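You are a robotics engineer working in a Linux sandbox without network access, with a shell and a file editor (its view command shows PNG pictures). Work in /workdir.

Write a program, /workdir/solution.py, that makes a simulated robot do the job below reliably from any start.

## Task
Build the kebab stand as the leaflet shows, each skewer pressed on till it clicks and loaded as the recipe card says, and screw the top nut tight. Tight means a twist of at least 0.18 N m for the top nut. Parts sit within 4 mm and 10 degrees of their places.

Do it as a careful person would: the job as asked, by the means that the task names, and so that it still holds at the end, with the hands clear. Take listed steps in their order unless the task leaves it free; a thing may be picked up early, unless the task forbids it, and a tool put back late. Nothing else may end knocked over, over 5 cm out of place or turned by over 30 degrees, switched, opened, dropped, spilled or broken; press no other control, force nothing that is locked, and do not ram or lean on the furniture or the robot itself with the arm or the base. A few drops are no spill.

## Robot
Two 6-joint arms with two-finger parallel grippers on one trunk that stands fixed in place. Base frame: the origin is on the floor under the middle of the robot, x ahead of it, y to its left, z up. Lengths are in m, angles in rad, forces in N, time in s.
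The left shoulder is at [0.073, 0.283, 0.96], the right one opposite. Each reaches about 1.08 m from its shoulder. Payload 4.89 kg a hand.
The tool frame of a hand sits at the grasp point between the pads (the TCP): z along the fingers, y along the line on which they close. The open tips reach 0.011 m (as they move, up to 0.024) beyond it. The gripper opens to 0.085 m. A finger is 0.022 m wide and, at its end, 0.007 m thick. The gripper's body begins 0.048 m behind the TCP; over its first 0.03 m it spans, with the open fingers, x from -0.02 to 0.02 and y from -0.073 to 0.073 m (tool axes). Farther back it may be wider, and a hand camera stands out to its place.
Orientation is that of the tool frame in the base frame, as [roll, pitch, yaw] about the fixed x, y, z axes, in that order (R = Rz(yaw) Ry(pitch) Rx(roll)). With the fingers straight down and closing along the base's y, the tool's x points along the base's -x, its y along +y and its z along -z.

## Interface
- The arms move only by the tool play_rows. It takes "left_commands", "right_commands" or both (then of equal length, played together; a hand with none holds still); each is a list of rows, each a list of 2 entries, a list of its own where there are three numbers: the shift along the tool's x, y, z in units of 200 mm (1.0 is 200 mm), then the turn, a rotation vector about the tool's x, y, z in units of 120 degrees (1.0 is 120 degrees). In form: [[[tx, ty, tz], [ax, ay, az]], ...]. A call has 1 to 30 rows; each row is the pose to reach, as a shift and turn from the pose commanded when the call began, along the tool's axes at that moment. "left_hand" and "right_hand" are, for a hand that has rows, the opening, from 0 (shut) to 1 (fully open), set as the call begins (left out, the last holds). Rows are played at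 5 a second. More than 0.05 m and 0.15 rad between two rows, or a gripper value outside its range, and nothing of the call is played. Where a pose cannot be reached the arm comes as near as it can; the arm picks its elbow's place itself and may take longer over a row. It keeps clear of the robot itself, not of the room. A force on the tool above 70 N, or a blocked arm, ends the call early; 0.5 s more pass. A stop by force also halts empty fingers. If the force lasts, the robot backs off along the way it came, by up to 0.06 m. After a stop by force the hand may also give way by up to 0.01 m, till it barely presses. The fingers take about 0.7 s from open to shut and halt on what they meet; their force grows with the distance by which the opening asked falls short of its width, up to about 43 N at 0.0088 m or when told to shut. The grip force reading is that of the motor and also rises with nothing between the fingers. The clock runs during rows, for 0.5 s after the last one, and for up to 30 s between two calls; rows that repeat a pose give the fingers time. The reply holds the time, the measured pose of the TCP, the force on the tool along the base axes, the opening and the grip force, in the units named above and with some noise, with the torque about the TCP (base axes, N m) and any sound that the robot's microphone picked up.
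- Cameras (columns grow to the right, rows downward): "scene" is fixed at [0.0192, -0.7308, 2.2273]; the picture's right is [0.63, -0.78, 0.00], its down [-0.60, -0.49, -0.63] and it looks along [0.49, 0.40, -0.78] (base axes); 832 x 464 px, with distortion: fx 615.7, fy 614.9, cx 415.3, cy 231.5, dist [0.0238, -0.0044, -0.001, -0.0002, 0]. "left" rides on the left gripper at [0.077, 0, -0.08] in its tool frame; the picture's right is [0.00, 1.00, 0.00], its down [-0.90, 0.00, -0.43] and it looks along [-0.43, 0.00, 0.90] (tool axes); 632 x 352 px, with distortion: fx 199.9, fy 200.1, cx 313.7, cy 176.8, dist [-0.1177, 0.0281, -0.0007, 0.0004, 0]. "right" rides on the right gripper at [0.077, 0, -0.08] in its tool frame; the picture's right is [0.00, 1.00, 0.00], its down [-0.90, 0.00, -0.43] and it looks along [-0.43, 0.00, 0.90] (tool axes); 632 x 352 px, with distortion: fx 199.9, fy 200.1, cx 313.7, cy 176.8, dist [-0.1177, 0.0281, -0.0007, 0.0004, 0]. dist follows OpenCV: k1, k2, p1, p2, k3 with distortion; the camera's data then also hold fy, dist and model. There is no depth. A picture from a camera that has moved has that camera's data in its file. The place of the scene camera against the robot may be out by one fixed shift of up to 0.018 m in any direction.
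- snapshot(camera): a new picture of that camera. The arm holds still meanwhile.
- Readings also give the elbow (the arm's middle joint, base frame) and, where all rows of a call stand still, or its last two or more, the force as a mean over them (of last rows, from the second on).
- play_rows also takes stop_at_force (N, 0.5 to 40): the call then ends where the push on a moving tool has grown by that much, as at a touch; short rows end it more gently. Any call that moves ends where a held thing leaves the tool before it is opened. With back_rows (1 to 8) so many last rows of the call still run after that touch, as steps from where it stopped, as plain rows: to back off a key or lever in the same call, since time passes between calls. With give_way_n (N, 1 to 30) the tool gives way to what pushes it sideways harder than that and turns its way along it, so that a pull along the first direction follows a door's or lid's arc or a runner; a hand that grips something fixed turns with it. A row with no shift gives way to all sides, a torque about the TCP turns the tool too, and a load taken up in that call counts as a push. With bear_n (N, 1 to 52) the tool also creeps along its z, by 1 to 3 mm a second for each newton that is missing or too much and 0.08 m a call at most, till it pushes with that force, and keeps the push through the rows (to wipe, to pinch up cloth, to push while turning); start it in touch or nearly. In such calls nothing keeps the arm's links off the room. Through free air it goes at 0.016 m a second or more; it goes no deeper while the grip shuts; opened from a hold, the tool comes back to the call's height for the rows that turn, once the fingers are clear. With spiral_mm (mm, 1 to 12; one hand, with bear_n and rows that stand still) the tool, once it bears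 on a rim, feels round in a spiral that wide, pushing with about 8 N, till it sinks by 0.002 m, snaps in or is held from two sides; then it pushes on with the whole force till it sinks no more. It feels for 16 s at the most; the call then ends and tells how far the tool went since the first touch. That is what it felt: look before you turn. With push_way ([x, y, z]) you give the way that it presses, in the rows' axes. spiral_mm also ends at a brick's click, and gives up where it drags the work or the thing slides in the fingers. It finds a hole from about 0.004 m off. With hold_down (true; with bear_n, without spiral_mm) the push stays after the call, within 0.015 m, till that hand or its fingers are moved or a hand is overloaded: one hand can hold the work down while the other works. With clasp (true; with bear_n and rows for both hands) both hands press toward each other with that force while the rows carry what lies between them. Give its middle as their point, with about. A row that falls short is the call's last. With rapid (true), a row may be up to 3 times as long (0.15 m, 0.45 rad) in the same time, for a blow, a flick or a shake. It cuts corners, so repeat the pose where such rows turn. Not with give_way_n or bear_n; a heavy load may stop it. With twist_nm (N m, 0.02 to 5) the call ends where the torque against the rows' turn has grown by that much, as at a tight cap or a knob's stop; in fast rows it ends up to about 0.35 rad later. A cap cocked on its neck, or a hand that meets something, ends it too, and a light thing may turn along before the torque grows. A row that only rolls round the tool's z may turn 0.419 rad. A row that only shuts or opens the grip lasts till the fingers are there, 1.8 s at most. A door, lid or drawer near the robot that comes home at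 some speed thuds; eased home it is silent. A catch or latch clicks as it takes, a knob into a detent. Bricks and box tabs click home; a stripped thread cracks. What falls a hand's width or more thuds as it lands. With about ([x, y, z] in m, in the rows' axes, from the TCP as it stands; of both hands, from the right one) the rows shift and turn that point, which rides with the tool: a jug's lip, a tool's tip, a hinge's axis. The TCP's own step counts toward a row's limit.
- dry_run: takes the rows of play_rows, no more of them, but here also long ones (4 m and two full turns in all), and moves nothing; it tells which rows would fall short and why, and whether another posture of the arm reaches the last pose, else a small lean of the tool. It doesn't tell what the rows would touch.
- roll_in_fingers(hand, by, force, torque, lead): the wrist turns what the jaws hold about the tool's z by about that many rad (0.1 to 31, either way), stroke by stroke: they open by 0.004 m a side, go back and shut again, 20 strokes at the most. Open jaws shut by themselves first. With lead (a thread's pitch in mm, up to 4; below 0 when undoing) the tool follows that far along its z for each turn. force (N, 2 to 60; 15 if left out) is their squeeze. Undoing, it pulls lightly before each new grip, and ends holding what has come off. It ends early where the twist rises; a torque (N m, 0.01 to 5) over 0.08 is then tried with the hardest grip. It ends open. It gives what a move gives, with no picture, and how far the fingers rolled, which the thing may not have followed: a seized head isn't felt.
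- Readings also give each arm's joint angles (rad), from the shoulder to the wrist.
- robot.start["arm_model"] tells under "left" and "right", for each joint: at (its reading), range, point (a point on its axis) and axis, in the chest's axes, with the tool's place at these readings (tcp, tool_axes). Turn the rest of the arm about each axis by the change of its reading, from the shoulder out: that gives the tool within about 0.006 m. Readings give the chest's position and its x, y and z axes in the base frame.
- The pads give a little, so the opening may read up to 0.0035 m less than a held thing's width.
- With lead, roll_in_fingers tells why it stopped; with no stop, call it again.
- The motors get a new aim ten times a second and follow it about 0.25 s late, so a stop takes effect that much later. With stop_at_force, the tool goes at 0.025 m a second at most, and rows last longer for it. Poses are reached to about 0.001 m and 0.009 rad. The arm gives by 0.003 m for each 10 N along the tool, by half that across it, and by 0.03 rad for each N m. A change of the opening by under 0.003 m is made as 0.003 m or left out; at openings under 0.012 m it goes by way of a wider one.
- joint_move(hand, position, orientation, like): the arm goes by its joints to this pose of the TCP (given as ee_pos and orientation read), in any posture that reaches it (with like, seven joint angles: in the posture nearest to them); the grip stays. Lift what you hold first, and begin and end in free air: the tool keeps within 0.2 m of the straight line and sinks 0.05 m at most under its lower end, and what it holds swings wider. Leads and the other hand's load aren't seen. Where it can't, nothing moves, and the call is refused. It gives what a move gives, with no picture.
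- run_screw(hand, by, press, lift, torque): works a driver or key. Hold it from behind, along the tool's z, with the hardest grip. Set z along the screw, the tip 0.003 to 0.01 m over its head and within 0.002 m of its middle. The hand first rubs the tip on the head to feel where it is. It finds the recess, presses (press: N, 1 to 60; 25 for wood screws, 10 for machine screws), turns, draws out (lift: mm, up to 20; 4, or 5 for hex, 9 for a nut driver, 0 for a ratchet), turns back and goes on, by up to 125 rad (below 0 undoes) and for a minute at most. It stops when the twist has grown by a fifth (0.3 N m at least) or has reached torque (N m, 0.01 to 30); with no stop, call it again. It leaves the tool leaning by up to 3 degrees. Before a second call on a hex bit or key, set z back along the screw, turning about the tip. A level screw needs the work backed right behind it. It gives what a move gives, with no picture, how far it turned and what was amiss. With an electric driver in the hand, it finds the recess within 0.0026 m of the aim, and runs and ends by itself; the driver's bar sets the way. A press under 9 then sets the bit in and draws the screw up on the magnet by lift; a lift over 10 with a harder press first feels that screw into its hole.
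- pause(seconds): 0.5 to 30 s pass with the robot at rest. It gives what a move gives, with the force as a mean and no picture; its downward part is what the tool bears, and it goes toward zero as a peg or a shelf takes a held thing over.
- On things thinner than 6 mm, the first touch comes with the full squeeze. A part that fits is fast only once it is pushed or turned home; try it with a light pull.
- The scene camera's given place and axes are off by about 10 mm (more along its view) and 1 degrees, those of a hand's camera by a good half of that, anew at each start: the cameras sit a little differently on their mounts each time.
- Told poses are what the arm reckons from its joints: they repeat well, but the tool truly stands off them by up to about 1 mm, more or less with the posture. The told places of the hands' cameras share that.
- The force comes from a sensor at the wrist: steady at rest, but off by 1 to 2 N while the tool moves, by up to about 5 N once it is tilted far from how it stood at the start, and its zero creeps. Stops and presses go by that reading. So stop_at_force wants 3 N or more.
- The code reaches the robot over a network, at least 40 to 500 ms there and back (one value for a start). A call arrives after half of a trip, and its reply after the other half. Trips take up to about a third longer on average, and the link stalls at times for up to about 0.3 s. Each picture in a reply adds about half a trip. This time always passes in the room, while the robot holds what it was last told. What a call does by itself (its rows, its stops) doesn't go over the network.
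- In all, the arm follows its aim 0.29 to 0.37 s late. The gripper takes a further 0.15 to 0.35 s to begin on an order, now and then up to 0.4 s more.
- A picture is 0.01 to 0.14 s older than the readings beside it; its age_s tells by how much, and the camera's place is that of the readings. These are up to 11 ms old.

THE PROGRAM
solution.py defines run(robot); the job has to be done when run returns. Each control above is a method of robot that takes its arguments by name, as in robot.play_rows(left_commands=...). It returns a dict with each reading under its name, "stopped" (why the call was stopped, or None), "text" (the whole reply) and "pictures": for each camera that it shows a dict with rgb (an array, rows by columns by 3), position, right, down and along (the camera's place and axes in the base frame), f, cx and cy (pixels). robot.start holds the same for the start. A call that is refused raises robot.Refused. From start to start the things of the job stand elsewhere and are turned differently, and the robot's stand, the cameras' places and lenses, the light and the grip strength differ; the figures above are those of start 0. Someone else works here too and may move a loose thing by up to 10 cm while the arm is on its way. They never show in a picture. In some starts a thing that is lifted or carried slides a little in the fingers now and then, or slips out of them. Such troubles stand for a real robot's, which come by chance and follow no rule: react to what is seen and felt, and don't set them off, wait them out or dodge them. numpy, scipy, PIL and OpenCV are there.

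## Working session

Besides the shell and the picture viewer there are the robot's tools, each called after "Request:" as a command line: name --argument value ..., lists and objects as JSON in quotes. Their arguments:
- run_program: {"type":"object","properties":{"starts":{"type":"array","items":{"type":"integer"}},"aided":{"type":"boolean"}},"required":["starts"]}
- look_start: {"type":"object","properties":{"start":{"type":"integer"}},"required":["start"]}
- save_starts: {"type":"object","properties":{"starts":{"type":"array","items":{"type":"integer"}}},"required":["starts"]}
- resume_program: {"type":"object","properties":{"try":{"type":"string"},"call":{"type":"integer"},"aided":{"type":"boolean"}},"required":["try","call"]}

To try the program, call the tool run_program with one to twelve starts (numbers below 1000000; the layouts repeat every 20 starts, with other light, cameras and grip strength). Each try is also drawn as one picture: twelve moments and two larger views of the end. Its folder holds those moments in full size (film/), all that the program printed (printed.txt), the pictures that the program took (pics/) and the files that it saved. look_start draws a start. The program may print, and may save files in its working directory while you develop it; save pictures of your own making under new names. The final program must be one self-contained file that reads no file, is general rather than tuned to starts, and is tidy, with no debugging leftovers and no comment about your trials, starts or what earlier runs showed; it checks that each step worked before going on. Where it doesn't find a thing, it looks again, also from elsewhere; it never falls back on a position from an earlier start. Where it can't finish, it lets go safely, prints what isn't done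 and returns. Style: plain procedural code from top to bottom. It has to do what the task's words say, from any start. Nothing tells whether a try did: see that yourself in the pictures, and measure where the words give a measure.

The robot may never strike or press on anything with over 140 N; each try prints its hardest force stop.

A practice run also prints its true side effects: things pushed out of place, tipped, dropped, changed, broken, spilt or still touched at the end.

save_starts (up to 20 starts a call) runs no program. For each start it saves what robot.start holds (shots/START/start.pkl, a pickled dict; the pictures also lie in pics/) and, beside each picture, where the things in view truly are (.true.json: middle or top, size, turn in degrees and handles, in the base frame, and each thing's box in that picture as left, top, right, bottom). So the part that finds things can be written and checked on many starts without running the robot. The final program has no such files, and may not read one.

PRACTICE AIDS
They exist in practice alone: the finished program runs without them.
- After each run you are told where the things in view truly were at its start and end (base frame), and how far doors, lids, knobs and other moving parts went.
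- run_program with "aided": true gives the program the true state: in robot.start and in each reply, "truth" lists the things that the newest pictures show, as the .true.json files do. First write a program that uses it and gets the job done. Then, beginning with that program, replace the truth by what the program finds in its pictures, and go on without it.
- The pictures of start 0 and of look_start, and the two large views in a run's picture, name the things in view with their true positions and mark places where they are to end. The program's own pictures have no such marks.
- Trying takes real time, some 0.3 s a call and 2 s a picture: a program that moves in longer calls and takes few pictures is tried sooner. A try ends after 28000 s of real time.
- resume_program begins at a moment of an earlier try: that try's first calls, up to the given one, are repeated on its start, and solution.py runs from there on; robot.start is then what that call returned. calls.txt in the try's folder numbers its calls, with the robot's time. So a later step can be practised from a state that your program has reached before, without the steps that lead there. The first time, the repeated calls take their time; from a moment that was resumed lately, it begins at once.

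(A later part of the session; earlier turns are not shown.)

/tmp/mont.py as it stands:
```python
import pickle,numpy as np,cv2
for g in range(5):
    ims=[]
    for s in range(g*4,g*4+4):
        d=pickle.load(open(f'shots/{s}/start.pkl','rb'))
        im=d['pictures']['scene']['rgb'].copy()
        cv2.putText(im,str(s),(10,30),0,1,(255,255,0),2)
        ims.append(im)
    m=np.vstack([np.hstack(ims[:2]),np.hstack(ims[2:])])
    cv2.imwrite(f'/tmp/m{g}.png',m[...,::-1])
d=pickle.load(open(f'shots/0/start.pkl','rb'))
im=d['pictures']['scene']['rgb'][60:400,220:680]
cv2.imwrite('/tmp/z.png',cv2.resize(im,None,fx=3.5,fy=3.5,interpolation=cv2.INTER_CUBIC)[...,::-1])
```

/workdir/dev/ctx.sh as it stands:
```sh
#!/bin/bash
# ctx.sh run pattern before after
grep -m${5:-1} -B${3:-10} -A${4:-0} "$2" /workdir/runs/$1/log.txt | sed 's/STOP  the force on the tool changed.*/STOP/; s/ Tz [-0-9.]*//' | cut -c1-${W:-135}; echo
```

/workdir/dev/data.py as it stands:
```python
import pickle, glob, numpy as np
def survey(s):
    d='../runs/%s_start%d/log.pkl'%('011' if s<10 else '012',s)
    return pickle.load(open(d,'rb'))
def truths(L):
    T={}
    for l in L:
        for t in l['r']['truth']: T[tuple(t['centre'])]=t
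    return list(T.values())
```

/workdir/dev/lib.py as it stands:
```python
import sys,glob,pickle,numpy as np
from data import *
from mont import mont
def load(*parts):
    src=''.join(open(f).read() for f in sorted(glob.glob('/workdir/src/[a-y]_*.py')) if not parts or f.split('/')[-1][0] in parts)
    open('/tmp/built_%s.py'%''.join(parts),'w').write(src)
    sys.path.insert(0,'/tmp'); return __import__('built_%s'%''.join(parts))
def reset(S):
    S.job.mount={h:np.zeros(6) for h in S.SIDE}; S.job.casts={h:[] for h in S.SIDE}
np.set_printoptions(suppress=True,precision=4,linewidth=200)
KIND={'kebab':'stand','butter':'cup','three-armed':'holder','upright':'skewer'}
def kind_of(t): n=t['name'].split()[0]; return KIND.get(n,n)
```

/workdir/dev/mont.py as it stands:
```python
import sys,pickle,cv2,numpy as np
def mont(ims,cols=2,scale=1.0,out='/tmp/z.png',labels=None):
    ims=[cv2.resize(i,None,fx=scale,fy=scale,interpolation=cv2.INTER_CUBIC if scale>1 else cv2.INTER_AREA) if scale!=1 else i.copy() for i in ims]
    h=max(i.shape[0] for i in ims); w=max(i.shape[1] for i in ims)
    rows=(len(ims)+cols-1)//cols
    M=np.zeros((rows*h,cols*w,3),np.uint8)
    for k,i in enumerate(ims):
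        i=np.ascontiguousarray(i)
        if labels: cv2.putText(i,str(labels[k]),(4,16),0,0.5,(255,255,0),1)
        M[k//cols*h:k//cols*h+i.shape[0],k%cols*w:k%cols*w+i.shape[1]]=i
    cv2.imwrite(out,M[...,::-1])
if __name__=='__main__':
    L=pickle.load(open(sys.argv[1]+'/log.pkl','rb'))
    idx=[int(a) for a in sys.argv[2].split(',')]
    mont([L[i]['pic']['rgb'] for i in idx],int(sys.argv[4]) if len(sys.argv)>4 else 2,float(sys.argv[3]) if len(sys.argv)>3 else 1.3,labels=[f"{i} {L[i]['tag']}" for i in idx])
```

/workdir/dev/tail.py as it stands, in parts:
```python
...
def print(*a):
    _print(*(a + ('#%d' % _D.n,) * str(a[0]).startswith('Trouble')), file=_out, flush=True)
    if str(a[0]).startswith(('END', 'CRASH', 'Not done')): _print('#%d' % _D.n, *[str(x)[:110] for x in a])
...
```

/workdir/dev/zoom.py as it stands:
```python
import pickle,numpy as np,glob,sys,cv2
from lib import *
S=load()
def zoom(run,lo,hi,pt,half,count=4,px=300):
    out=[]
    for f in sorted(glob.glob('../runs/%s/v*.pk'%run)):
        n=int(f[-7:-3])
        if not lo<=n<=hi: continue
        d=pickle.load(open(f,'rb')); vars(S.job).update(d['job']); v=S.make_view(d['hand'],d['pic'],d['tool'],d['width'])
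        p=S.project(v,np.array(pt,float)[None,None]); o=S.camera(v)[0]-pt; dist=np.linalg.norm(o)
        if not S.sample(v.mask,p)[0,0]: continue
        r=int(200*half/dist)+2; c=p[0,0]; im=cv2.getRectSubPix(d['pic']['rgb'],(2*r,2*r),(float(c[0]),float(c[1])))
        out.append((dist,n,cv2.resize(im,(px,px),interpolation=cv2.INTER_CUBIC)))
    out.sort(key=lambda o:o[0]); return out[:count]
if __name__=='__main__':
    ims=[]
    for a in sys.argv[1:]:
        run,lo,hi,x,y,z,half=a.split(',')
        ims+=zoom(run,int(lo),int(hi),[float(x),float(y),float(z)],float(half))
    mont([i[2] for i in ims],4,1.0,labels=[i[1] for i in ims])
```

Request:
run_program --starts '[1038,1001,1022,1009,1027,1015,1004,1013]' --aided true

```text
start 1038: the program ran to its end; ended at 832 s after 379 calls; force stops 0; side effects: none; picture: runs/036_start1038/film.png
truly, at the start (base frame, m): kebab stand middle [0.84, -0.15, 0.826], turned -90.0 degrees; corn wheel middle [0.988, -0.046, 0.753], turned -152.0 degrees; onion round middle [0.696, -0.075, 0.748], turned 165.0 degrees; courgette round middle [1.013, -0.177, 0.749], turned 110.0 degrees; tomato chunk middle [0.908, 0.071, 0.759], turned 137.0 degrees; courgette round middle [1.02, 0.296, 0.749], turned 9.0 degrees; tomato chunk middle [1.019, 0.044, 0.751], turned -6.0 degrees; corn wheel middle [0.728, 0.162, 0.761], turned -43.0 degrees; onion round middle [0.711, 0.36, 0.748], turned 102.0 degrees; onion round middle [0.794, 0.333, 0.748], turned -126.0 degrees; courgette round middle [0.887, 0.344, 0.749], turned -16.0 degrees; tomato chunk middle [0.839, 0.086, 0.759], turned 138.0 degrees; corn wheel middle [0.685, 0.25, 0.76], turned 20.0 degrees; three-armed holder middle [0.951,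 -0.382, 0.749], turned -114.0 degrees; butter cup middle [0.832, -0.437, 0.751], turned -28.0 degrees; upright skewer middle [0.701, -0.346, 0.811], turned -94.0 degrees
truly, at the end (base frame, m): kebab stand middle [0.84, -0.15, 0.826], turned -90.0 degrees; corn wheel middle [0.988, -0.046, 0.753], turned -152.0 degrees; onion round middle [0.814, -0.108, 0.752], turned -29.0 degrees; courgette round middle [1.013, -0.177, 0.749], turned 110.0 degrees; tomato chunk middle [0.715, -0.114, 0.751], turned 139.0 degrees; courgette round middle [1.02, 0.296, 0.749], turned 9.0 degrees; tomato chunk middle [1.019, 0.044, 0.751], turned -6.0 degrees; corn wheel middle [0.857, -0.09, 0.757], turned 24.0 degrees; onion round middle [0.892, -0.122, 0.764], turned 85.0 degrees; onion round middle [0.794, 0.333, 0.748], turned -126.0 degrees; courgette round middle [0.762, -0.041, 0.749], turned -41.0 degrees; tomato chunk middle [0.776, -0.09, 0.762], turned 166.0 degrees; corn wheel middle [0.685, 0.25, 0.76], turned 20.0 degrees; three-armed holder middle [0.911, -0.244, 0.761], turned -113.0 degrees; butter cup middle [0.836, -0.181, 0.762], turned -48.0 degrees; upright skewer middle [0.882, -0.206, 0.761], turned -28.0 degrees
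#379 END real 887

start 1001: the program ran to its end; ended at 760 s after 362 calls; force stops 0; side effects: none; picture: runs/036_start1001/film.png
truly, at the start (base frame, m): kebab stand middle [0.755, -0.115, 0.826], turned -172.0 degrees; corn wheel middle [0.747, 0.297, 0.761], turned -99.0 degrees; onion round middle [0.623, 0.232, 0.753], turned -8.0 degrees; courgette round middle [0.889, 0.092, 0.757], turned -70.0 degrees; tomato chunk middle [0.936, 0.002, 0.751], turned 157.0 degrees; courgette round middle [0.843, 0.028, 0.749], turned 2.0 degrees; tomato chunk middle [0.824, 0.168, 0.759], turned -46.0 degrees; corn wheel middle [0.702, 0.046, 0.753], turned 116.0 degrees; onion round middle [0.699, 0.182, 0.756], turned -74.0 degrees; onion round middle [0.812, 0.442, 0.748], turned 171.0 degrees; courgette round middle [0.89, 0.402, 0.749], turned 162.0 degrees; tomato chunk middle [0.817, 0.25, 0.759], turned -14.0 degrees; corn wheel middle [0.693, 0.423, 0.753], turned 75.0 degrees; three-armed holder middle [0.871, -0.362, 0.749], turned -10.0 degrees; butter cup middle [0.721, -0.58, 0.751], turned -60.0 degrees; upright skewer middle [0.707, -0.293, 0.811], turned -107.0 degrees
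truly, at the end (base frame, m): kebab stand middle [0.755, -0.115, 0.826], turned -172.0 degrees; corn wheel middle [0.747, 0.297, 0.761], turned -99.0 degrees; onion round middle [0.623, 0.232, 0.753], turned -8.0 degrees; courgette round middle [0.889, 0.092, 0.757], turned -70.0 degrees; tomato chunk middle [0.834, -0.162, 0.762], turned -103.0 degrees; courgette round middle [0.864, 0.018, 0.749], turned -63.0 degrees; tomato chunk middle [0.824, 0.168, 0.759], turned -46.0 degrees; corn wheel middle [0.748, -0.154, 0.757], turned 117.0 degrees; onion round middle [0.716, 0.053, 0.748], turned -73.0 degrees; onion round middle [0.774, 0.165, 0.756], turned 173.0 degrees; courgette round middle [0.89, 0.402, 0.749], turned 162.0 degrees; tomato chunk middle [0.716, 0.01, 0.751], turned 39.0 degrees; corn wheel middle [0.771, 0.057, 0.753], turned 131.0 degrees; three-armed holder middle [0.85, -0.281, 0.76], turned -35.0 degrees; butter cup middle [0.739, -0.41, 0.751], turned -59.0 degrees; upright skewer middle [0.707, -0.293, 0.811], turned -107.0 degrees
#362 END real 819

start 1022: the program ran to its end; ended at 847 s after 356 calls; force stops 0; side effects: none; picture: runs/036_start1022/film.png
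truly, at the start (base frame, m): kebab stand middle [0.84, -0.1, 0.826], turned -90.0 degrees; corn wheel middle [0.693, 0.105, 0.759], turned -54.0 degrees; onion round middle [0.875, 0.067, 0.756], turned 4.0 degrees; courgette round middle [0.696, 0.204, 0.754], turned 94.0 degrees; tomato chunk middle [0.995, -0.167, 0.751], turned -85.0 degrees; courgette round middle [1.009, 0.269, 0.757], turned -76.0 degrees; tomato chunk middle [0.991, -0.106, 0.751], turned 170.0 degrees; corn wheel middle [0.703, -0.008, 0.753], turned 171.0 degrees; onion round middle [0.779, 0.145, 0.756], turned -167.0 degrees; onion round middle [0.996, 0.174, 0.756], turned 142.0 degrees; courgette round middle [0.86, 0.409, 0.749], turned 163.0 degrees; tomato chunk middle [0.897, 0.284, 0.759], turned -13.0 degrees; corn wheel middle [0.728, 0.327, 0.761], turned 60.0 degrees; three-armed holder middle [0.915, -0.38, 0.749], turned 66.0 degrees; butter cup middle [0.825, -0.583, 0.751], turned 87.0 degrees; upright skewer middle [0.698, -0.289, 0.811], turned -80.0 degrees
truly, at the end (base frame, m): 
#356 END real 877

start 1009: the program ran to its end; ended at 725 s after 342 calls; force stops 0; side effects: kebab skewer3 was dropped, not set down; kebab skewer2 was dropped, not set down; kebab cup was dropped, not set down; kebab spider was dropped, not set down; picture: runs/036_start1009/film.png
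truly, at the start (base frame, m): kebab stand middle [0.74, -0.15, 0.826], turned -90.0 degrees; corn wheel middle [0.595, -0.183, 0.753], turned 10.0 degrees; onion round middle [0.888, -0.102, 0.748], turned -93.0 degrees; courgette round middle [0.874, 0.075, 0.757], turned 136.0 degrees; tomato chunk middle [0.823, 0.351, 0.751], turned 126.0 degrees; courgette round middle [0.788, 0.193, 0.757], turned 83.0 degrees; tomato chunk middle [0.609, -0.024, 0.751], turned -65.0 degrees; corn wheel middle [0.579, 0.219, 0.758], turned -6.0 degrees; onion round middle [0.696, 0.363, 0.748], turned -169.0 degrees; onion round middle [0.916, 0.34, 0.748], turned 104.0 degrees; courgette round middle [0.621, 0.108, 0.757], turned -98.0 degrees; tomato chunk middle [0.888, -0.019, 0.751], turned -45.0 degrees; corn wheel middle [0.585, 0.297, 0.759], turned 104.0 degrees; three-armed holder middle [0.59, -0.571, 0.749], turned 158.0 degrees; butter cup middle [0.738, -0.433, 0.751], turned -161.0 degrees; upright skewer middle [0.605, -0.345, 0.811], turned -96.0 degrees
truly, at the end (base frame, m): kebab stand middle [0.74, -0.15, 0.826], turned -90.0 degrees; corn wheel middle [0.605, -0.264, 0.764], turned -95.0 degrees; onion round middle [0.795, -0.166, 0.761], turned 85.0 degrees; courgette round middle [0.874, 0.075, 0.757], turned 136.0 degrees; tomato chunk middle [0.806, 0.011, 0.751], turned -22.0 degrees; courgette round middle [0.788, 0.193, 0.757], turned 83.0 degrees; tomato chunk middle [0.715, -0.108, 0.755], turned 147.0 degrees; corn wheel middle [0.579, 0.219, 0.758], turned -6.0 degrees; onion round middle [0.696, 0.363, 0.748], turned -169.0 degrees; onion round middle [0.916, 0.34, 0.748], turned 104.0 degrees; courgette round middle [0.71, 0.018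, 0.754], turned 142.0 degrees; tomato chunk middle [0.888, -0.019, 0.751], turned -45.0 degrees; corn wheel middle [0.585, 0.297, 0.759], turned 104.0 degrees; three-armed holder middle [0.687, -0.257, 0.759], turned 157.0 degrees; butter cup middle [0.73, -0.157, 0.756], turned 154.0 degrees; upright skewer middle [0.594, -0.464, 0.756], turned 160.0 degrees
#342 END real 780

start 1027: the program ran to its end; ended at 831 s after 343 calls; force stops 0; side effects: none; picture: runs/036_start1027/film.png
truly, at the start (base frame, m): kebab stand middle [0.735, -0.204, 0.826], turned -88.0 degrees; corn wheel middle [0.941, -0.12, 0.753], turned 162.0 degrees; onion round middle [0.789, 0.212, 0.756], turned -102.0 degrees; courgette round middle [0.9, 0.289, 0.749], turned -171.0 degrees; tomato chunk middle [0.884, 0.009, 0.759], turned 5.0 degrees; courgette round middle [0.778, 0.112, 0.757], turned 51.0 degrees; tomato chunk middle [0.96, 0.089, 0.751], turned -96.0 degrees; corn wheel middle [0.589, -0.06, 0.753], turned -87.0 degrees; onion round middle [0.906, 0.203, 0.753], turned -167.0 degrees; onion round middle [0.663, 0.22, 0.756], turned 64.0 degrees; courgette round middle [0.579, 0.114, 0.754], turned 50.0 degrees; tomato chunk middle [0.684, 0.328, 0.751], turned 99.0 degrees; corn wheel middle [0.668, 0.108, 0.761], turned 48.0 degrees; three-armed holder middle [0.764, -0.421, 0.749], turned 8.0 degrees; butter cup middle [0.675, -0.562, 0.751], turned -141.0 degrees; upright skewer middle [0.652, -0.37, 0.811], turned -86.0 degrees
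truly, at the end (base frame, m): kebab stand middle [0.735, -0.204, 0.826], turned -88.0 degrees; corn wheel middle [0.941, -0.12, 0.753], turned 162.0 degrees; onion round middle [0.789, 0.212, 0.756], turned -102.0 degrees; courgette round middle [0.9, 0.289, 0.749], turned -171.0 degrees; tomato chunk middle [0.759, -0.235, 0.755], turned 47.0 degrees; courgette round middle [0.784, -0.06, 0.749], turned 58.0 degrees; tomato chunk middle [0.96, 0.089, 0.751], turned -96.0 degrees; corn wheel middle [0.766, -0.141, 0.768], turned 33.0 degrees; onion round middle [0.906, 0.203, 0.753], turned -168.0 degrees; onion round middle [0.738, -0.015, 0.756], turned 64.0 degrees; courgette round middle [0.578, 0.114, 0.754], turned 50.0 degrees; tomato chunk middle [0.693, 0.137, 0.759], turned 101.0 degrees; corn wheel middle [0.679, -0.185, 0.757], turned 88.0 degrees; three-armed holder middle [0.765, -0.422, 0.749], turned 6.0 degrees; butter cup middle [0.694, -0.455, 0.76], turned -137.0 degrees; upright skewer middle [0.737, -0.145, 0.757], turned -171.0 degrees
#343 END real 872

start 1015: the program ran to its end; ended at 868 s after 390 calls; force stops 0; side effects: none; picture: runs/036_start1015/film.png
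truly, at the start (base frame, m): kebab stand middle [0.891, -0.166, 0.826], turned 171.0 degrees; corn wheel middle [0.705, 0.331, 0.753], turned 130.0 degrees; onion round middle [0.81, -0.009, 0.748], turned -54.0 degrees; courgette round middle [0.949, 0.06, 0.757], turned -48.0 degrees; tomato chunk middle [0.878, 0.349, 0.751], turned 91.0 degrees; courgette round middle [0.89, -0.013, 0.749], turned 97.0 degrees; tomato chunk middle [0.685, 0.251, 0.757], turned 15.0 degrees; corn wheel middle [0.705, -0.078, 0.753], turned -41.0 degrees; onion round middle [0.715, 0.016, 0.753], turned -50.0 degrees; onion round middle [0.793, 0.34, 0.748], turned 76.0 degrees; courgette round middle [1.041, 0.265, 0.749], turned -96.0 degrees; tomato chunk middle [1.055, 0.342, 0.751], turned 151.0 degrees; corn wheel middle [0.868, 0.279, 0.761], turned 85.0 degrees; three-armed holder middle [0.864, -0.397, 0.749], turned 116.0 degrees; butter cup middle [0.836, -0.52, 0.751], turned 46.0 degrees; upright skewer middle [0.714, -0.308, 0.811], turned -95.0 degrees
truly, at the end (base frame, m): kebab stand middle [0.891, -0.166, 0.826], turned 171.0 degrees; corn wheel middle [0.705, 0.331, 0.753], turned 130.0 degrees; onion round middle [0.869, -0.12, 0.767], turned -19.0 degrees; courgette round middle [0.949, 0.06, 0.757], turned -48.0 degrees; tomato chunk middle [0.935, -0.204, 0.755], turned 151.0 degrees; courgette round middle [0.918, -0.055, 0.749], turned 111.0 degrees; tomato chunk middle [0.685, 0.251, 0.757], turned 15.0 degrees; corn wheel middle [0.925, -0.124, 0.768], turned 59.0 degrees; onion round middle [0.715, 0.016, 0.753], turned -51.0 degrees; onion round middle [0.901, 0.043, 0.756], turned 108.0 degrees; courgette round middle [1.041, 0.265, 0.749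], turned -96.0 degrees; tomato chunk middle [1.044, 0.315, 0.751], turned 167.0 degrees; corn wheel middle [0.812, 0.022, 0.759], turned 84.0 degrees; three-armed holder middle [0.891, -0.216, 0.778], turned 40.0 degrees; butter cup middle [0.866, -0.201, 0.762], turned -50.0 degrees; upright skewer middle [0.904, -0.176, 0.751], turned -97.0 degrees
#390 END real 914

start 1004: the program ran to its end; ended at 769 s after 354 calls; force stops 0; side effects: none; picture: runs/036_start1004/film.png
truly, at the start (base frame, m): kebab stand middle [0.777, -0.019, 0.826], turned -5.0 degrees; corn wheel middle [0.57, 0.02, 0.753], turned 116.0 degrees; onion round middle [0.785, 0.489, 0.748], turned 90.0 degrees; courgette round middle [0.855, 0.277, 0.757], turned -109.0 degrees; tomato chunk middle [0.763, 0.272, 0.759], turned 111.0 degrees; courgette round middle [0.724, 0.188, 0.757], turned -115.0 degrees; tomato chunk middle [0.953, 0.19, 0.751], turned -134.0 degrees; corn wheel middle [0.6, 0.352, 0.761], turned -100.0 degrees; onion round middle [0.574, 0.214, 0.756], turned -91.0 degrees; onion round middle [0.602, 0.273, 0.756], turned 94.0 degrees; courgette round middle [0.753, 0.372, 0.757], turned 98.0 degrees; tomato chunk middle [0.963, 0.365, 0.751], turned -35.0 degrees; corn wheel middle [0.706, 0.491, 0.753], turned -111.0 degrees; three-armed holder middle [0.797, -0.211, 0.749], turned 111.0 degrees; butter cup middle [0.868, -0.357, 0.751], turned -49.0 degrees; upright skewer middle [0.608, -0.182, 0.811], turned -67.0 degrees
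truly, at the end (base frame, m): kebab stand middle [0.777, -0.019, 0.826], turned -5.0 degrees; corn wheel middle [0.57, 0.02, 0.753], turned 116.0 degrees; onion round middle [0.751, 0.061, 0.764], turned 86.0 degrees; courgette round middle [0.855, 0.277, 0.757], turned -109.0 degrees; tomato chunk middle [0.821, -0.021, 0.763], turned 84.0 degrees; courgette round middle [0.724, 0.188, 0.757], turned -115.0 degrees; tomato chunk middle [0.953, 0.19, 0.751], turned -134.0 degrees; corn wheel middle [0.669, 0.211, 0.761], turned -97.0 degrees; onion round middle [0.571, 0.214, 0.756], turned -92.0 degrees; onion round middle [0.609, 0.201, 0.765], turned 76.0 degrees; courgette round middle [0.767, 0.173, 0.757], turned 100.0 degrees; tomato chunk middle [0.824, 0.142, 0.759], turned -58.0 degrees; corn wheel middle [0.761, 0.119, 0.764], turned 176.0 degrees; three-armed holder middle [0.743, -0.047, 0.753], turned 113.0 degrees; butter cup middle [0.829, -0.27, 0.751], turned -33.0 degrees; upright skewer middle [0.69, -0.056, 0.81], turned -55.0 degrees
#354 END real 813

start 1013: the program ran to its end; ended at 113 s after 45 calls; force stops 0; side effects: none; picture: runs/036_start1013/film.png
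truly, at the start (base frame, m): kebab stand middle [0.872, -0.156, 0.826], turned 177.0 degrees; corn wheel middle [0.698, 0.113, 0.761], turned -18.0 degrees; onion round middle [0.683, -0.045, 0.748], turned 6.0 degrees; courgette round middle [0.691, -0.197, 0.749], turned -139.0 degrees; tomato chunk middle [0.995, 0.006, 0.756], turned 5.0 degrees; courgette round middle [0.972, 0.251, 0.757], turned -171.0 degrees; tomato chunk middle [0.704, 0.33, 0.751], turned 29.0 degrees; corn wheel middle [0.899, 0.354, 0.753], turned 112.0 degrees; onion round middle [0.798, 0.141, 0.756], turned 4.0 degrees; onion round middle [0.818, 0.235, 0.756], turned 65.0 degrees; courgette round middle [0.904, 0.243, 0.757], turned -120.0 degrees; tomato chunk middle [0.804, 0.054, 0.759], turned 42.0 degrees; corn wheel middle [0.697, 0.227, 0.761], turned 177.0 degrees; three-armed holder middle [0.982, -0.363, 0.749], turned 93.0 degrees; butter cup middle [0.847, -0.466, 0.751], turned 11.0 degrees; upright skewer middle [0.756, -0.384, 0.811], turned -91.0 degrees
truly, at the end (base frame, m): kebab stand middle [0.872, -0.156, 0.826], turned 177.0 degrees; corn wheel middle [0.698, 0.113, 0.761], turned -18.0 degrees; onion round middle [0.683, -0.045, 0.748], turned 6.0 degrees; courgette round middle [0.691, -0.197, 0.749], turned -139.0 degrees; tomato chunk middle [0.995, 0.006, 0.756], turned 5.0 degrees; courgette round middle [0.972, 0.251, 0.757], turned -171.0 degrees; tomato chunk middle [0.704, 0.33, 0.751], turned 29.0 degrees; corn wheel middle [0.899, 0.354, 0.753], turned 112.0 degrees; onion round middle [0.798, 0.141, 0.756], turned 4.0 degrees; onion round middle [0.818, 0.235, 0.756], turned 65.0 degrees; courgette round middle [0.904, 0.243, 0.757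], turned -120.0 degrees; tomato chunk middle [0.804, 0.054, 0.759], turned 42.0 degrees; corn wheel middle [0.697, 0.227, 0.761], turned 177.0 degrees; three-armed holder middle [0.982, -0.363, 0.749], turned 93.0 degrees; butter cup middle [0.847, -0.466, 0.751], turned 11.0 degrees; upright skewer middle [0.756, -0.384, 0.811], turned -91.0 degrees
#45 CRASH Trouble('the recipe card asks for more courgette than is to be seen')
#45 END real 132
```

```bash
cd /workdir; for d in runs/036_*; do echo == $d; grep -E "^(DROP|Trouble|ODD|CRASH)|SURVEY" $d/log.txt | cut -c1-100 | awk '/^DROP/{printf "%s%s ",$2,$3; next}{print}'; done
```

```text
== runs/036_start1001
#2 real 5 SURVEY 
skewer#59 nut#73 corn#88 onion#103 #106 real 264 SURVEY 
ODD #109 corn [0.748, -0.154, 0.757] tilt 0 yaw 117.0 [0.744, 0.77] pan
Trouble the skewer has slid down in the fingers #159
tomato#174 courgette#190 corn#205 #208 real 485 SURVEY 
ODD #211 tomato [0.834, -0.162, 0.762] tilt 149 yaw -103.0 [0.738, 0.786] pan
ODD #211 courgette [0.864, 0.018, 0.749] tilt 180 yaw -63.0 [0.74, 0.759] 
skewer#259 cup#274 holder#289 onion#304 tomato#319 #322 real 730 SURVEY 
ODD #325 tomato [0.716, 0.01, 0.751] tilt 180 yaw 39.0 [0.74, 0.762] 
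== runs/036_start1004
#2 real 5 SURVEY 
skewer#58 Trouble the nut is no longer where it was #65
corn#79 onion#93 #96 real 243 SURVEY 
ODD #99 onion [0.751, 0.061, 0.764] tilt 37 yaw 86.0 [0.743, 0.785] pan
ODD #99 corn [0.761, 0.119, 0.764] tilt 90 yaw 176.0 [0.74, 0.789] 
ODD #111 skewer [0.689, 0.009, 0.81] tilt 0 yaw -61.0 [0.744, 0.876] pan
skewer#149 tomato#165 courgette#180 corn#195 #198 real 468 SURVEY 
ODD #202 tomato [0.824, 0.142, 0.759] tilt 63 yaw -58.0 [0.733, 0.785] 
skewer#251 cup#267 holder#281 onion#296 tomato#311 #314 real 725 SURVEY 
ODD #317 tomato [0.821, -0.021, 0.763] tilt 144 yaw 84.0 [0.741, 0.784] pan
ODD #317 onion [0.609, 0.201, 0.765] tilt 154 yaw 76.0 [0.747, 0.782] 
ODD #317 holder [0.743, -0.047, 0.753] tilt 0 yaw 113.0 [0.744, 0.762] pan
ODD #317 skewer [0.69, -0.056, 0.81] tilt 0 yaw -55.0 [0.744, 0.876] pan
== runs/036_start1009
#2 real 5 SURVEY 
skewer#58 nut#70 corn#84 onion#99 #102 real 257 SURVEY 
ODD #105 corn [0.605, -0.264, 0.764] tilt 90 yaw -95.0 [0.731, 0.797] 
ODD #107 skewer [0.618, -0.371, 0.819] tilt 0 yaw -81.0 [0.753, 0.885] 
ODD #107 top [0.835, -0.26, 0.755] tilt 180 yaw -141.0 [0.74, 0.77] 
skewer#156 tomato#168 courgette#180 Trouble the corn is no longer where it was #187
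#189 real 449 SURVEY 
ODD #192 tomato [0.716, -0.109, 0.755] tilt 180 yaw 148.0 [0.744, 0.766] pan
ODD #192 courgette [0.71, 0.018, 0.754] tilt 166 yaw 141.0 [0.738, 0.771] 
ODD #200 skewer [0.593, -0.463, 0.756] tilt 99 yaw 138.0 [0.734, 0.779] 
skewer#241 cup#257 holder#269 onion#284 tomato#299 #302 real 692 SURVEY 
ODD #305 onion [0.795, -0.166, 0.761] tilt 153 yaw 85.0 [0.739, 0.783] pan
ODD #305 cup [0.73, -0.157, 0.756] tilt 173 yaw 154.0 [0.741, 0.772] pan
ODD #305 skewer [0.691, -0.086, 0.81] tilt 0 yaw -86.0 [0.744, 0.876] pan
ODD #313 skewer [0.669, -0.528, 0.747] tilt 95 yaw -57.0 [0.73, 0.764] 
== runs/036_start1013
#2 real 4 SURVEY 
CRASH Trouble('the recipe card asks for more courgette than is to be seen')
== runs/036_start1015
#2 real 5 SURVEY 
skewer#58 nut#71 corn#83 onion#99 #102 real 262 SURVEY 
ODD #105 onion [0.869, -0.12, 0.767] tilt 3 yaw -19.0 [0.757, 0.778] pan
ODD #105 tomato [0.685, 0.251, 0.757] tilt 27 yaw 15.0 [0.737, 0.778] 
ODD #105 corn [0.925, -0.124, 0.768] tilt 90 yaw 59.0 [0.742, 0.794] pan
skewer#156 tomato#187 courgette#203 corn#233 #236 real 580 SURVEY 
ODD #239 tomato [0.938, -0.207, 0.761] tilt 153 yaw 158.0 [0.739, 0.784] pan
ODD #257 skewer [0.946, -0.291, 0.747] tilt 95 yaw -103.0 [0.729, 0.766] 
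skewer#289 cup#303 holder#318 onion#333 Trouble the tomato slipped out of the left hand #347
#349 real 824 SURVEY 
ODD #353 tomato [0.935, -0.204, 0.755] tilt 180 yaw 151.0 [0.744, 0.766] pan
ODD #353 onion [0.901, 0.043, 0.756] tilt 180 yaw 108.0 [0.748, 0.765] 
ODD #353 cup [0.866, -0.201, 0.762] tilt 18 yaw -50.0 [0.741, 0.782] pan
ODD #353 skewer [0.904, -0.176, 0.751] tilt 95 yaw -97.0 [0.732, 0.77] pan
== runs/036_start1022
#2 real 5 SURVEY 
skewer#58 nut#73 corn#88 onion#104 #107 real 287 SURVEY 
skewer#161 tomato#173 courgette#190 Trouble the corn is no longer where it was #198
#200 real 515 SURVEY 
skewer#252 cup#266 holder#280 onion#295 tomato#312 #315 real 782 SURVEY 
== runs/036_start1027
#2 real 5 SURVEY 
skewer#59 nut#71 corn#87 onion#99 #102 real 286 SURVEY 
ODD #105 corn [0.766, -0.142, 0.768] tilt 90 yaw 35.0 [0.735, 0.801] pan
ODD #111 skewer [0.685, -0.352, 0.754] tilt 87 yaw -27.0 [0.737, 0.77] 
skewer#156 tomato#170 courgette#185 corn#199 #202 real 542 SURVEY 
ODD #205 tomato [0.76, -0.234, 0.755] tilt 0 yaw 45.0 [0.744, 0.766] pan
ODD #205 corn [0.679, -0.185, 0.757] tilt 0 yaw 88.0 [0.744, 0.77] pan
skewer#255 cup#269 Trouble no holder is to be seen #272
onion#284 tomato#300 #303 real 777 SURVEY 
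ODD #306 tomato [0.759, -0.235, 0.755] tilt 0 yaw 47.0 [0.744, 0.766] pan
ODD #306 skewer [0.737, -0.145, 0.757] tilt 87 yaw -171.0 [0.741, 0.774] pan
ODD #308 skewer [0.771, -0.2, 0.81] tilt 0 yaw -100.0 [0.744, 0.876] pan
== runs/036_start1038
#2 real 5 SURVEY 
skewer#58 nut#70 Trouble the corn is no longer where it was #77
onion#90 #93 real 240 SURVEY 
ODD #96 onion [0.816, -0.106, 0.752] tilt 180 yaw -29.0 [0.744, 0.761] pan
ODD #104 skewer [0.718, -0.382, 0.762] tilt 78 yaw -70.0 [0.735, 0.79] 
skewer#147 tomato#162 courgette#191 corn#205 #208 real 508 SURVEY 
ODD #211 onion [0.814, -0.108, 0.752] tilt 180 yaw -29.0 [0.744, 0.761] pan
ODD #211 corn [0.857, -0.09, 0.757] tilt 0 yaw 24.0 [0.744, 0.77] pan
ODD #211 tomato [0.776, -0.09, 0.762] tilt 32 yaw 165.0 [0.74, 0.784] pan
ODD #227 skewer [0.772, -0.121, 0.81] tilt 0 yaw -83.0 [0.744, 0.876] pan
skewer#260 cup#274 holder#286 onion#319 tomato#335 #338 real 798 SURVEY 
ODD #342 onion [0.892, -0.122, 0.764] tilt 17 yaw 85.0 [0.749, 0.78] pan
ODD #342 cup [0.836, -0.181, 0.762] tilt 20 yaw -48.0 [0.741, 0.784] pan
ODD #342 skewer [0.882, -0.206, 0.761] tilt 88 yaw -28.0 [0.743, 0.779] pan
```

```bash
cd /workdir/dev; python3 - <<'E'
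from zoom import *
ims=[]
for run,lo,hi,p in [('036_start1001',322,362,(0.78,-0.17,0.76)),('036_start1009',302,342,(0.72,-0.16,0.76)),('036_start1015',349,390,(0.9,-0.18,0.76)),('036_start1027',303,343,(0.73,-0.2,0.76)),('036_start1038',338,379,(0.83,-0.15,0.76)),('036_start1004',314,354,(0.76,-0.02,0.76))]:
    ims+=zoom(run,lo,hi,p,0.15,count=2,px=380)
mont([i[2] for i in ims],4,1.0,labels=[i[1] for i in ims])
E
```

```text
(no output)
```

View /tmp/z.png

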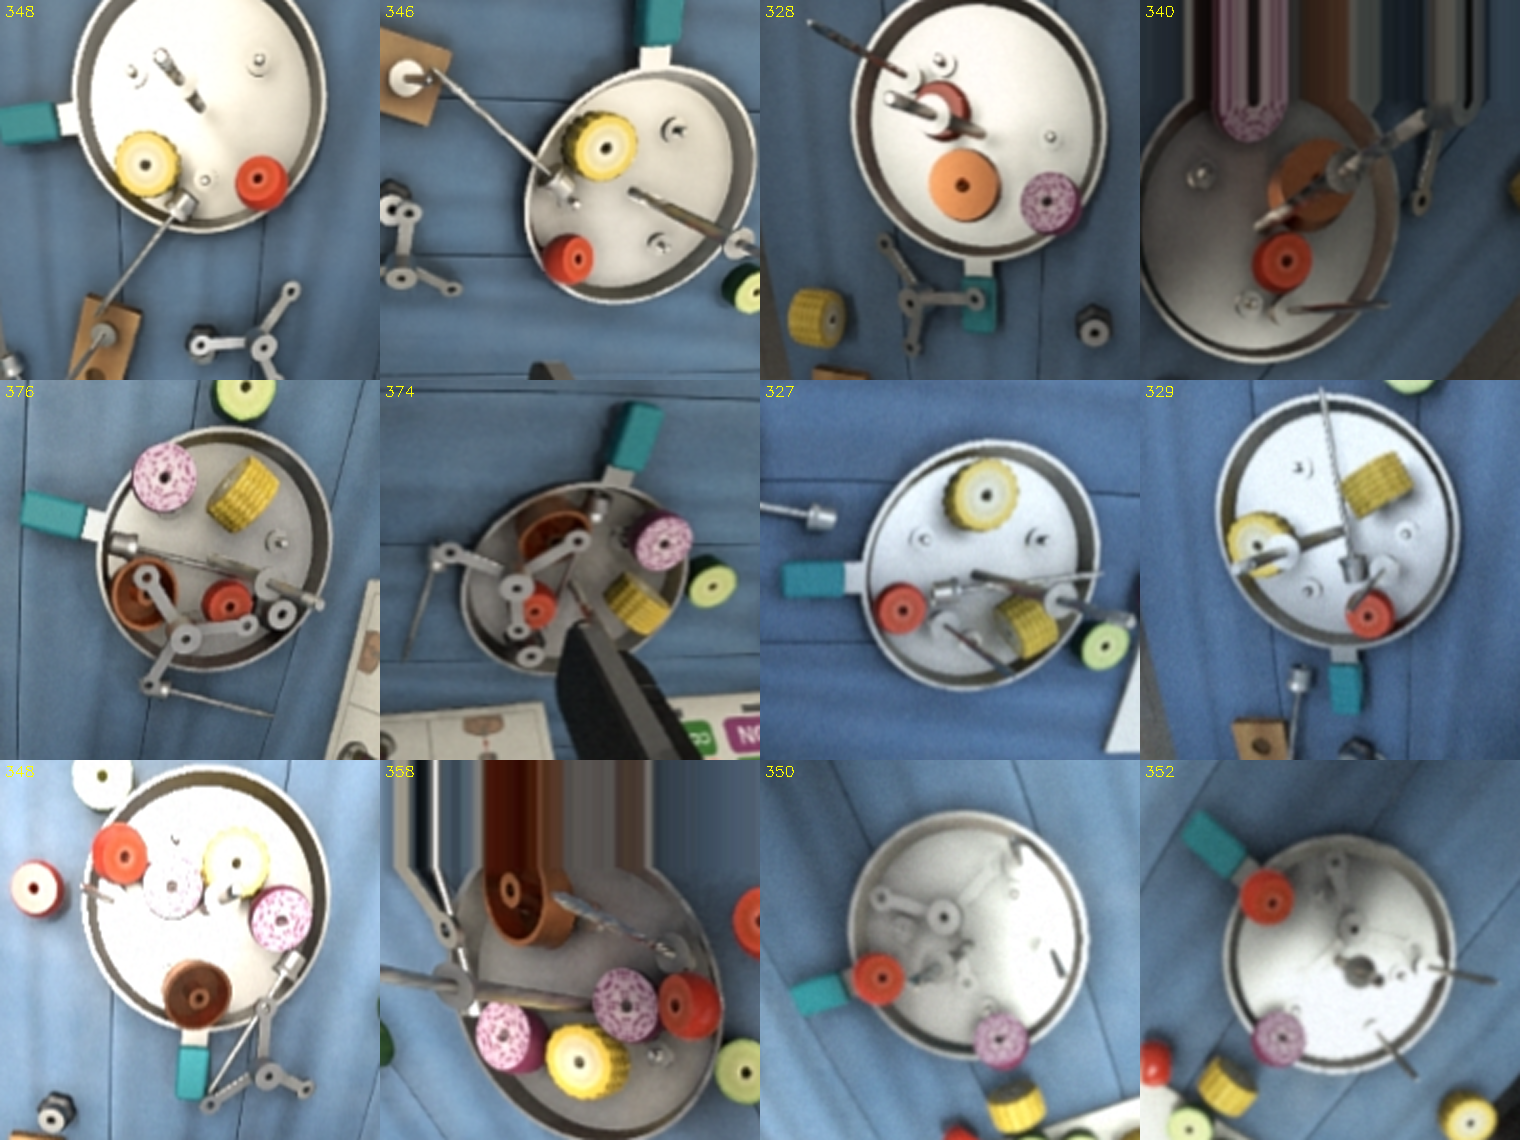

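```bash
cd /workdir; ls runs | cut -d_ -f1 | sort | uniq -c | awk '{printf "%s:%s ",$2,$1}'; echo; for d in runs/0{1,2,3}*; do f=$d/log.txt; [ -f $f ] || f=$d/printed.txt; case $d in *035*|*036*) continue;; esac; n=$(grep -c "TAKE " $f 2>/dev/null); s=$(grep -E "^Trouble.*(slipped|slid |shifted)" $f | sed -E 's/Trouble:? the //; s/ (slipped) out of the (l|r)[a-z]* hand\.?/!/; s/ has (slid|shifted).*(fingers|hand)\.?/~/' | tr '\n' ' '); [ "${n:-0}" -gt 3 ] && echo "$(basename $d) takes $n: $s"; done
```

```text
002:1 003:1 004:1 005:1 006:1 007:1 008:1 009:1 010:1 011:10 012:10 013:4 014:4 015:1 016:1 017:1 018:1 019:1 020:12 021:1 022:1 023:1 024:1 025:1 026:12 027:1 028:1 029:1 032:1 033:1 034:12 035:6 036:8 
014_start0 takes 26: courgette! tomato! tomato! 
014_start10 takes 14: courgette! thing! 
014_start4 takes 22: corn! corn! corn! holder! 
020_start0 takes 4: 
020_start1 takes 19: 
020_start10 takes 22: corn! #478 
020_start15 takes 9: 
020_start2 takes 14: 
020_start3 takes 14: 
020_start4 takes 21: onion! #240 onion! #551 
020_start5 takes 4: 
020_start7 takes 20: 
020_start8 takes 9: 
020_start9 takes 17: tomato! #438 
026_start0 takes 24: onion! #185 cup! #591 
026_start11 takes 29: onion! #165 courgette! #240 holder! #622 
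026_start12 takes 25: skewer~ #78 skewer~ #163 
026_start13 takes 26: skewer~ #89 cup! #681 
026_start14 takes 21: 
026_start15 takes 24: 
026_start2 takes 20: 
026_start3 takes 10: 
026_start5 takes 22: 
026_start6 takes 20: tomato! #292 
026_start8 takes 9: 
026_start9 takes 20: 
034_start1003 takes 23: nut! #453 
034_start1004 takes 19: 
034_start1005 takes 18: 
034_start1006 takes 24: skewer~ #58 corn! #251 corn! #526 cup! #645 
034_start1008 takes 21: onion! #210 
034_start1014 takes 22: courgette! #311 corn! #445 holder! #542 
034_start1017 takes 18: onion! #206 
034_start1019 takes 22: onion! #184 
034_start1027 takes 21: 
034_start1038 takes 22: 
```

```bash
cd /workdir; dev/ctx.sh 034_start1013 "^Trouble" 9 3 2 | cut -c1-200; echo; ls runs/034_start1013 | head -20; for s in 1006 1014 1008 1017 1019 1003; do echo == $s; dev/ctx.sh 034_start$s "^Trouble.*slipped" 3 0 4 | cut -c1-170; done
```

```text
#2 real 5 SURVEY 
  #3 t7 r hand=1.0 [ 0.5003 -0.4997  1.0498] F [-0.3, 0.3, 0.3] w 0.0852 0.0  
  #26 t51 l hand=1.0 [0.5001 0.5001 1.0502] F [0.0, 0.7, -0.3] w 0.0852 0.1  
#42 real 97 TAKE_STOCK 
   mount {'right': array([-0.0021, -0.0059,  0.0003,  0.0102, -0.011 , -0.0005]), 'left': array([ 0.0029,  0.0011,  0.0084, -0.0044,  0
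    sta[ 0.9   -0.157] ske[ 0.755 -0.484] ske[ 0.756 -0.434] ske[ 0.756 -0.384] hol[ 0.994 -0.362] cup[ 0.847 -0.466] nut[ 0.937 -0.548
Trouble: the recipe card asks for more courgette than is to be seen. #45
#45 real 147 BACK_OFF 
#45 real 147 SURVEY 
  #46 t112 l hand=1.0 [0.7796 0.1497 1.0196] F [-0.4, 0.0, -1.4] w 0.0852 0.0  
--
  #92 t225 r hand=0.224 [ 0.7551 -0.4839  0.9122] F [1.1, 0.7, -0.5] w 0.0188 0.2  
  #93 measure skewer q0.96 moved [ 0.3 -0.3  0. ] 0.0 err [  -1.1 -100.3   -0. ] tilt 0
  #95 t230 r stop=4 [ 0.7546 -0.4853  0.8574] F [0.7, 0.7, 0.1] w 0.0188 0.1  
  #97 t233 r hand=0.0 [ 0.7549 -0.4836  0.8563] F [0.8, 0.2, 0.2] w 0.0048 36.5  
  #98 t234 r  [ 0.7549 -0.4836  0.8563] F [0.7, 0.1, 0.2] w 0.0048 36.8  
  #99 measure skewer q0.95 moved [-0.3  0.3  0. ] 0.0 err [  -1.4 -100.    -0. ] tilt 0
  #101 held skewer in take: err [ -1.6 -99.8  40.2] tilt 0
  #103 t249 r  [ 0.8518 -0.1227  0.9927] F [0.1, 0.3, -0.6] w 0.0 32.1 STOP  the held thing left the tool; the com thud
  #104 t250 r  [ 0.8518 -0.1225  0.9926] F [0.6, 0.5, -0.9] w 0.0 32.5  
Trouble: the skewer slipped out of the right hand. #104
#104 real 296 BACK_OFF 
#104 real 296 SURVEY 
  #105 t252 r hand=1.0 [ 0.8518 -0.1225  0.9926] F [0.5, 0.7, -1.0] w 0.0852 0.1  


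calls.txt
film
film.png
log.txt
pics
printed.txt
s0089.pk
s0142.pk
s0173.pk
s0201.pk
s0243.pk
s0284.pk
s0323.pk
s0364.pk
s0405.pk
s0444.pk
s0485.pk
solution.py
v0005.pk
v0007.pk
== 1006
  #248 measure corn q1.00 moved [-0.5 -0.   0. ] 0.0 err [-0.5 -0.6  0. ] tilt 0
  #250 t553 l  [0.6734 0.1987 0.8691] F [-0.5, 0.1, 0.0] w 0.0428 0.0 STOP  the held thing left the tool; the com 
  #251 t555 l  [0.6734 0.1989 0.8691] F [-0.2, 0.1, -0.1] w 0.0428 0.2  
Trouble: the corn slipped out of the left hand. #251
--
  #524 measure corn q0.98 moved [-0.2  0.2  0. ] 0.0 err [-0.5  0.4  0. ] tilt 0
  #525 t1112 l  [0.6777 0.099  0.8272] F [-0.5, -0.7, 0.2] w 0.042 0.0 STOP  the held thing left the tool; the com 
  #526 t1114 l  [0.6778 0.099  0.8272] F [-0.3, -1.1, -0.1] w 0.042 0.1  
Trouble: the corn slipped out of the left hand. #526
--
  #643 measure cup q0.84 moved [-0.   1.2  0. ] 0.0 err [0.3 1.6 0. ] tilt 0
  #644 t1357 r  [ 0.858  -0.3081  0.8202] F [0.3, 0.4, 0.5] w 0.0484 0.1 STOP  the held thing left the tool; the com 
  #645 t1359 r  [ 0.8579 -0.308   0.8202] F [0.2, 0.3, 0.1] w 0.0484 0.2  
Trouble: the cup slipped out of the right hand. #645

== 1014
  #308 measure courgette q0.70 moved [-0.1  0.   0. ] 0.0 err [-0.9  0.7  0.3] tilt 13
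  #310 t690 l  [0.8217 0.2219 0.8173] F [-0.3, 0.6, -0.7] w 0.036 0.1 STOP  the held thing left the tool; the com 
  #311 t692 l  [0.8216 0.2219 0.8173] F [0.0, 0.2, -0.5] w 0.036 0.0  
Trouble: the courgette slipped out of the left hand. #311
--
  #442 measure corn q0.95 moved [-0.3  0.6  0. ] 0.0 err [-1.1  1.1  0.7] tilt 18
  #444 t981 l  [0.6483 0.241  0.813 ] F [-0.2, 0.6, -1.5] w 0.0432 0.0 STOP  the held thing left the tool; the com 
  #445 t983 l  [0.6483 0.2407 0.813 ] F [0.0, 0.7, -1.4] w 0.0432 0.1  
Trouble: the corn slipped out of the left hand. #445
--
  #540 measure holder q1.00 moved [-1. -0.  0.] 0.0 err [-1.1 -0.2  0. ] yaw -0.4 tilt 0
  #541 t1207 r  [ 0.7534 -0.1891  0.8253] F [0.4, 0.8, -0.4] w 0.0 32.8 STOP  the held thing left the tool; the com 
  #542 t1209 r  [ 0.7535 -0.1891  0.8252] F [0.3, 0.6, -0.5] w 0.0 33.3  
Trouble: the holder slipped out of the right hand. #542

== 1008
  #207 measure onion q0.89 moved [ 0.2 -0.5  0. ] 0.0 err [ 0.3 -0.9  0.5] tilt 0
  #209 t467 r  [ 0.6183 -0.0222  0.8976] F [-0.2, -0.1, -0.1] w 0.0397 0.1 STOP  the held thing left the tool; the com thud
  #210 t469 r  [ 0.6182 -0.0223  0.8976] F [-0.1, 0.1, -0.1] w 0.0397 0.0  
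Trouble: the onion slipped out of the right hand. #210

== 1017
  #204 measure onion q0.84 moved [-0.   0.1  0. ] 0.0 err [-0.5 -0.4  0.5] tilt 0
  #205 t416 l  [0.8919 0.2586 0.8293] F [-0.5, 0.4, -0.5] w 0.0388 0.0 STOP  the held thing left the tool; the com 
  #206 t418 l  [0.8921 0.2586 0.8294] F [-0.8, 0.6, -0.6] w 0.0388 0.0  
Trouble: the onion slipped out of the left hand. #206

== 1019
  #181 measure onion q0.78 moved [-0.3  0.   0. ] 0.0 err [-0.4 -0.8  0.5] tilt 0
  #183 t412 l  [0.7769 0.2542 0.875 ] F [0.0, 1.0, -0.1] w 0.0396 0.1 STOP  the held thing left the tool; the com 
  #184 t415 l  [0.777 0.254 0.875] F [-0.2, 1.0, 0.0] w 0.0396 0.0  
Trouble: the onion slipped out of the left hand. #184

== 1003
  #450 measure nut q0.85 moved [-1.  -0.2  0. ] 0.2 no truth
  #452 t1014 r  [ 0.6323 -0.5494  0.8417] F [-0.1, -0.3, 0.7] w 0.0 28.8 STOP  the held thing left the tool; the com 
  #453 t1016 r  [ 0.6324 -0.5492  0.8416] F [0.3, -0.2, 0.6] w 0.0 28.7  
Trouble: the nut slipped out of the right hand. #453
```

```bash
cd /workdir/dev; python3 - <<'E'
import pickle,glob,numpy as np
from lib import *
for d in sorted(glob.glob('../runs/036_*'))+['../runs/034_start1003','../runs/034_start1013']+sorted(glob.glob('../runs/035_*')):
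    seen={}
    for f in sorted(glob.glob(d+'/v*.pk')):
        x=pickle.load(open(f,'rb'))
        for t in x['truth'] or []:
            if kind_of(t) in('top',): seen.setdefault((kind_of(t),tuple(np.round(t['centre'],2)),round(t['tilt']/10)),(x['n'],t))
    for k,(n,t) in seen.items(): print(d[8:],n,t['name'],t['centre'],t['tilt'],t['yaw'],t['size'] if 'size' in t else '')
print(t)
E
```

```text
036_start1009 19 top nut [0.915, -0.588, 0.755] 0 94.0 [0.034, 0.034, 0.03]
036_start1009 81 top nut [0.835, -0.26, 0.755] 180 -141.0 [0.034, 0.034, 0.03]
034_start1003 55 top nut [0.622, -0.592, 0.755] 0 23.0 [0.034, 0.034, 0.03]
035_start1009 19 top nut [0.915, -0.588, 0.755] 0 94.0 [0.034, 0.034, 0.03]
{'name': 'upright skewer', 'centre': [0.741, -0.267, 0.747], 'size': [0.022, 0.022, 0.132], 'yaw': -27.0, 'tilt': 95, 'foot_top_z': [0.728, 0.766]}
```

```bash
cd /workdir/dev; python3 - <<'E'
from zoom import *
ims=[]
for run,lo,hi,p in [('036_start1009',2,45,(0.915,-0.588,0.755)),('036_start1009',102,145,(0.835,-0.26,0.755)),('034_start1003',455,500,(0.607,-0.69,0.755)),('036_start1015',102,145,(0.95,-0.17,0.755))]:
    ims+=zoom(run,lo,hi,p,0.04,count=6,px=220)
mont([i[2] for i in ims],6,1.0,labels=[i[1] for i in ims])
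E
```

```text
(no output)
```

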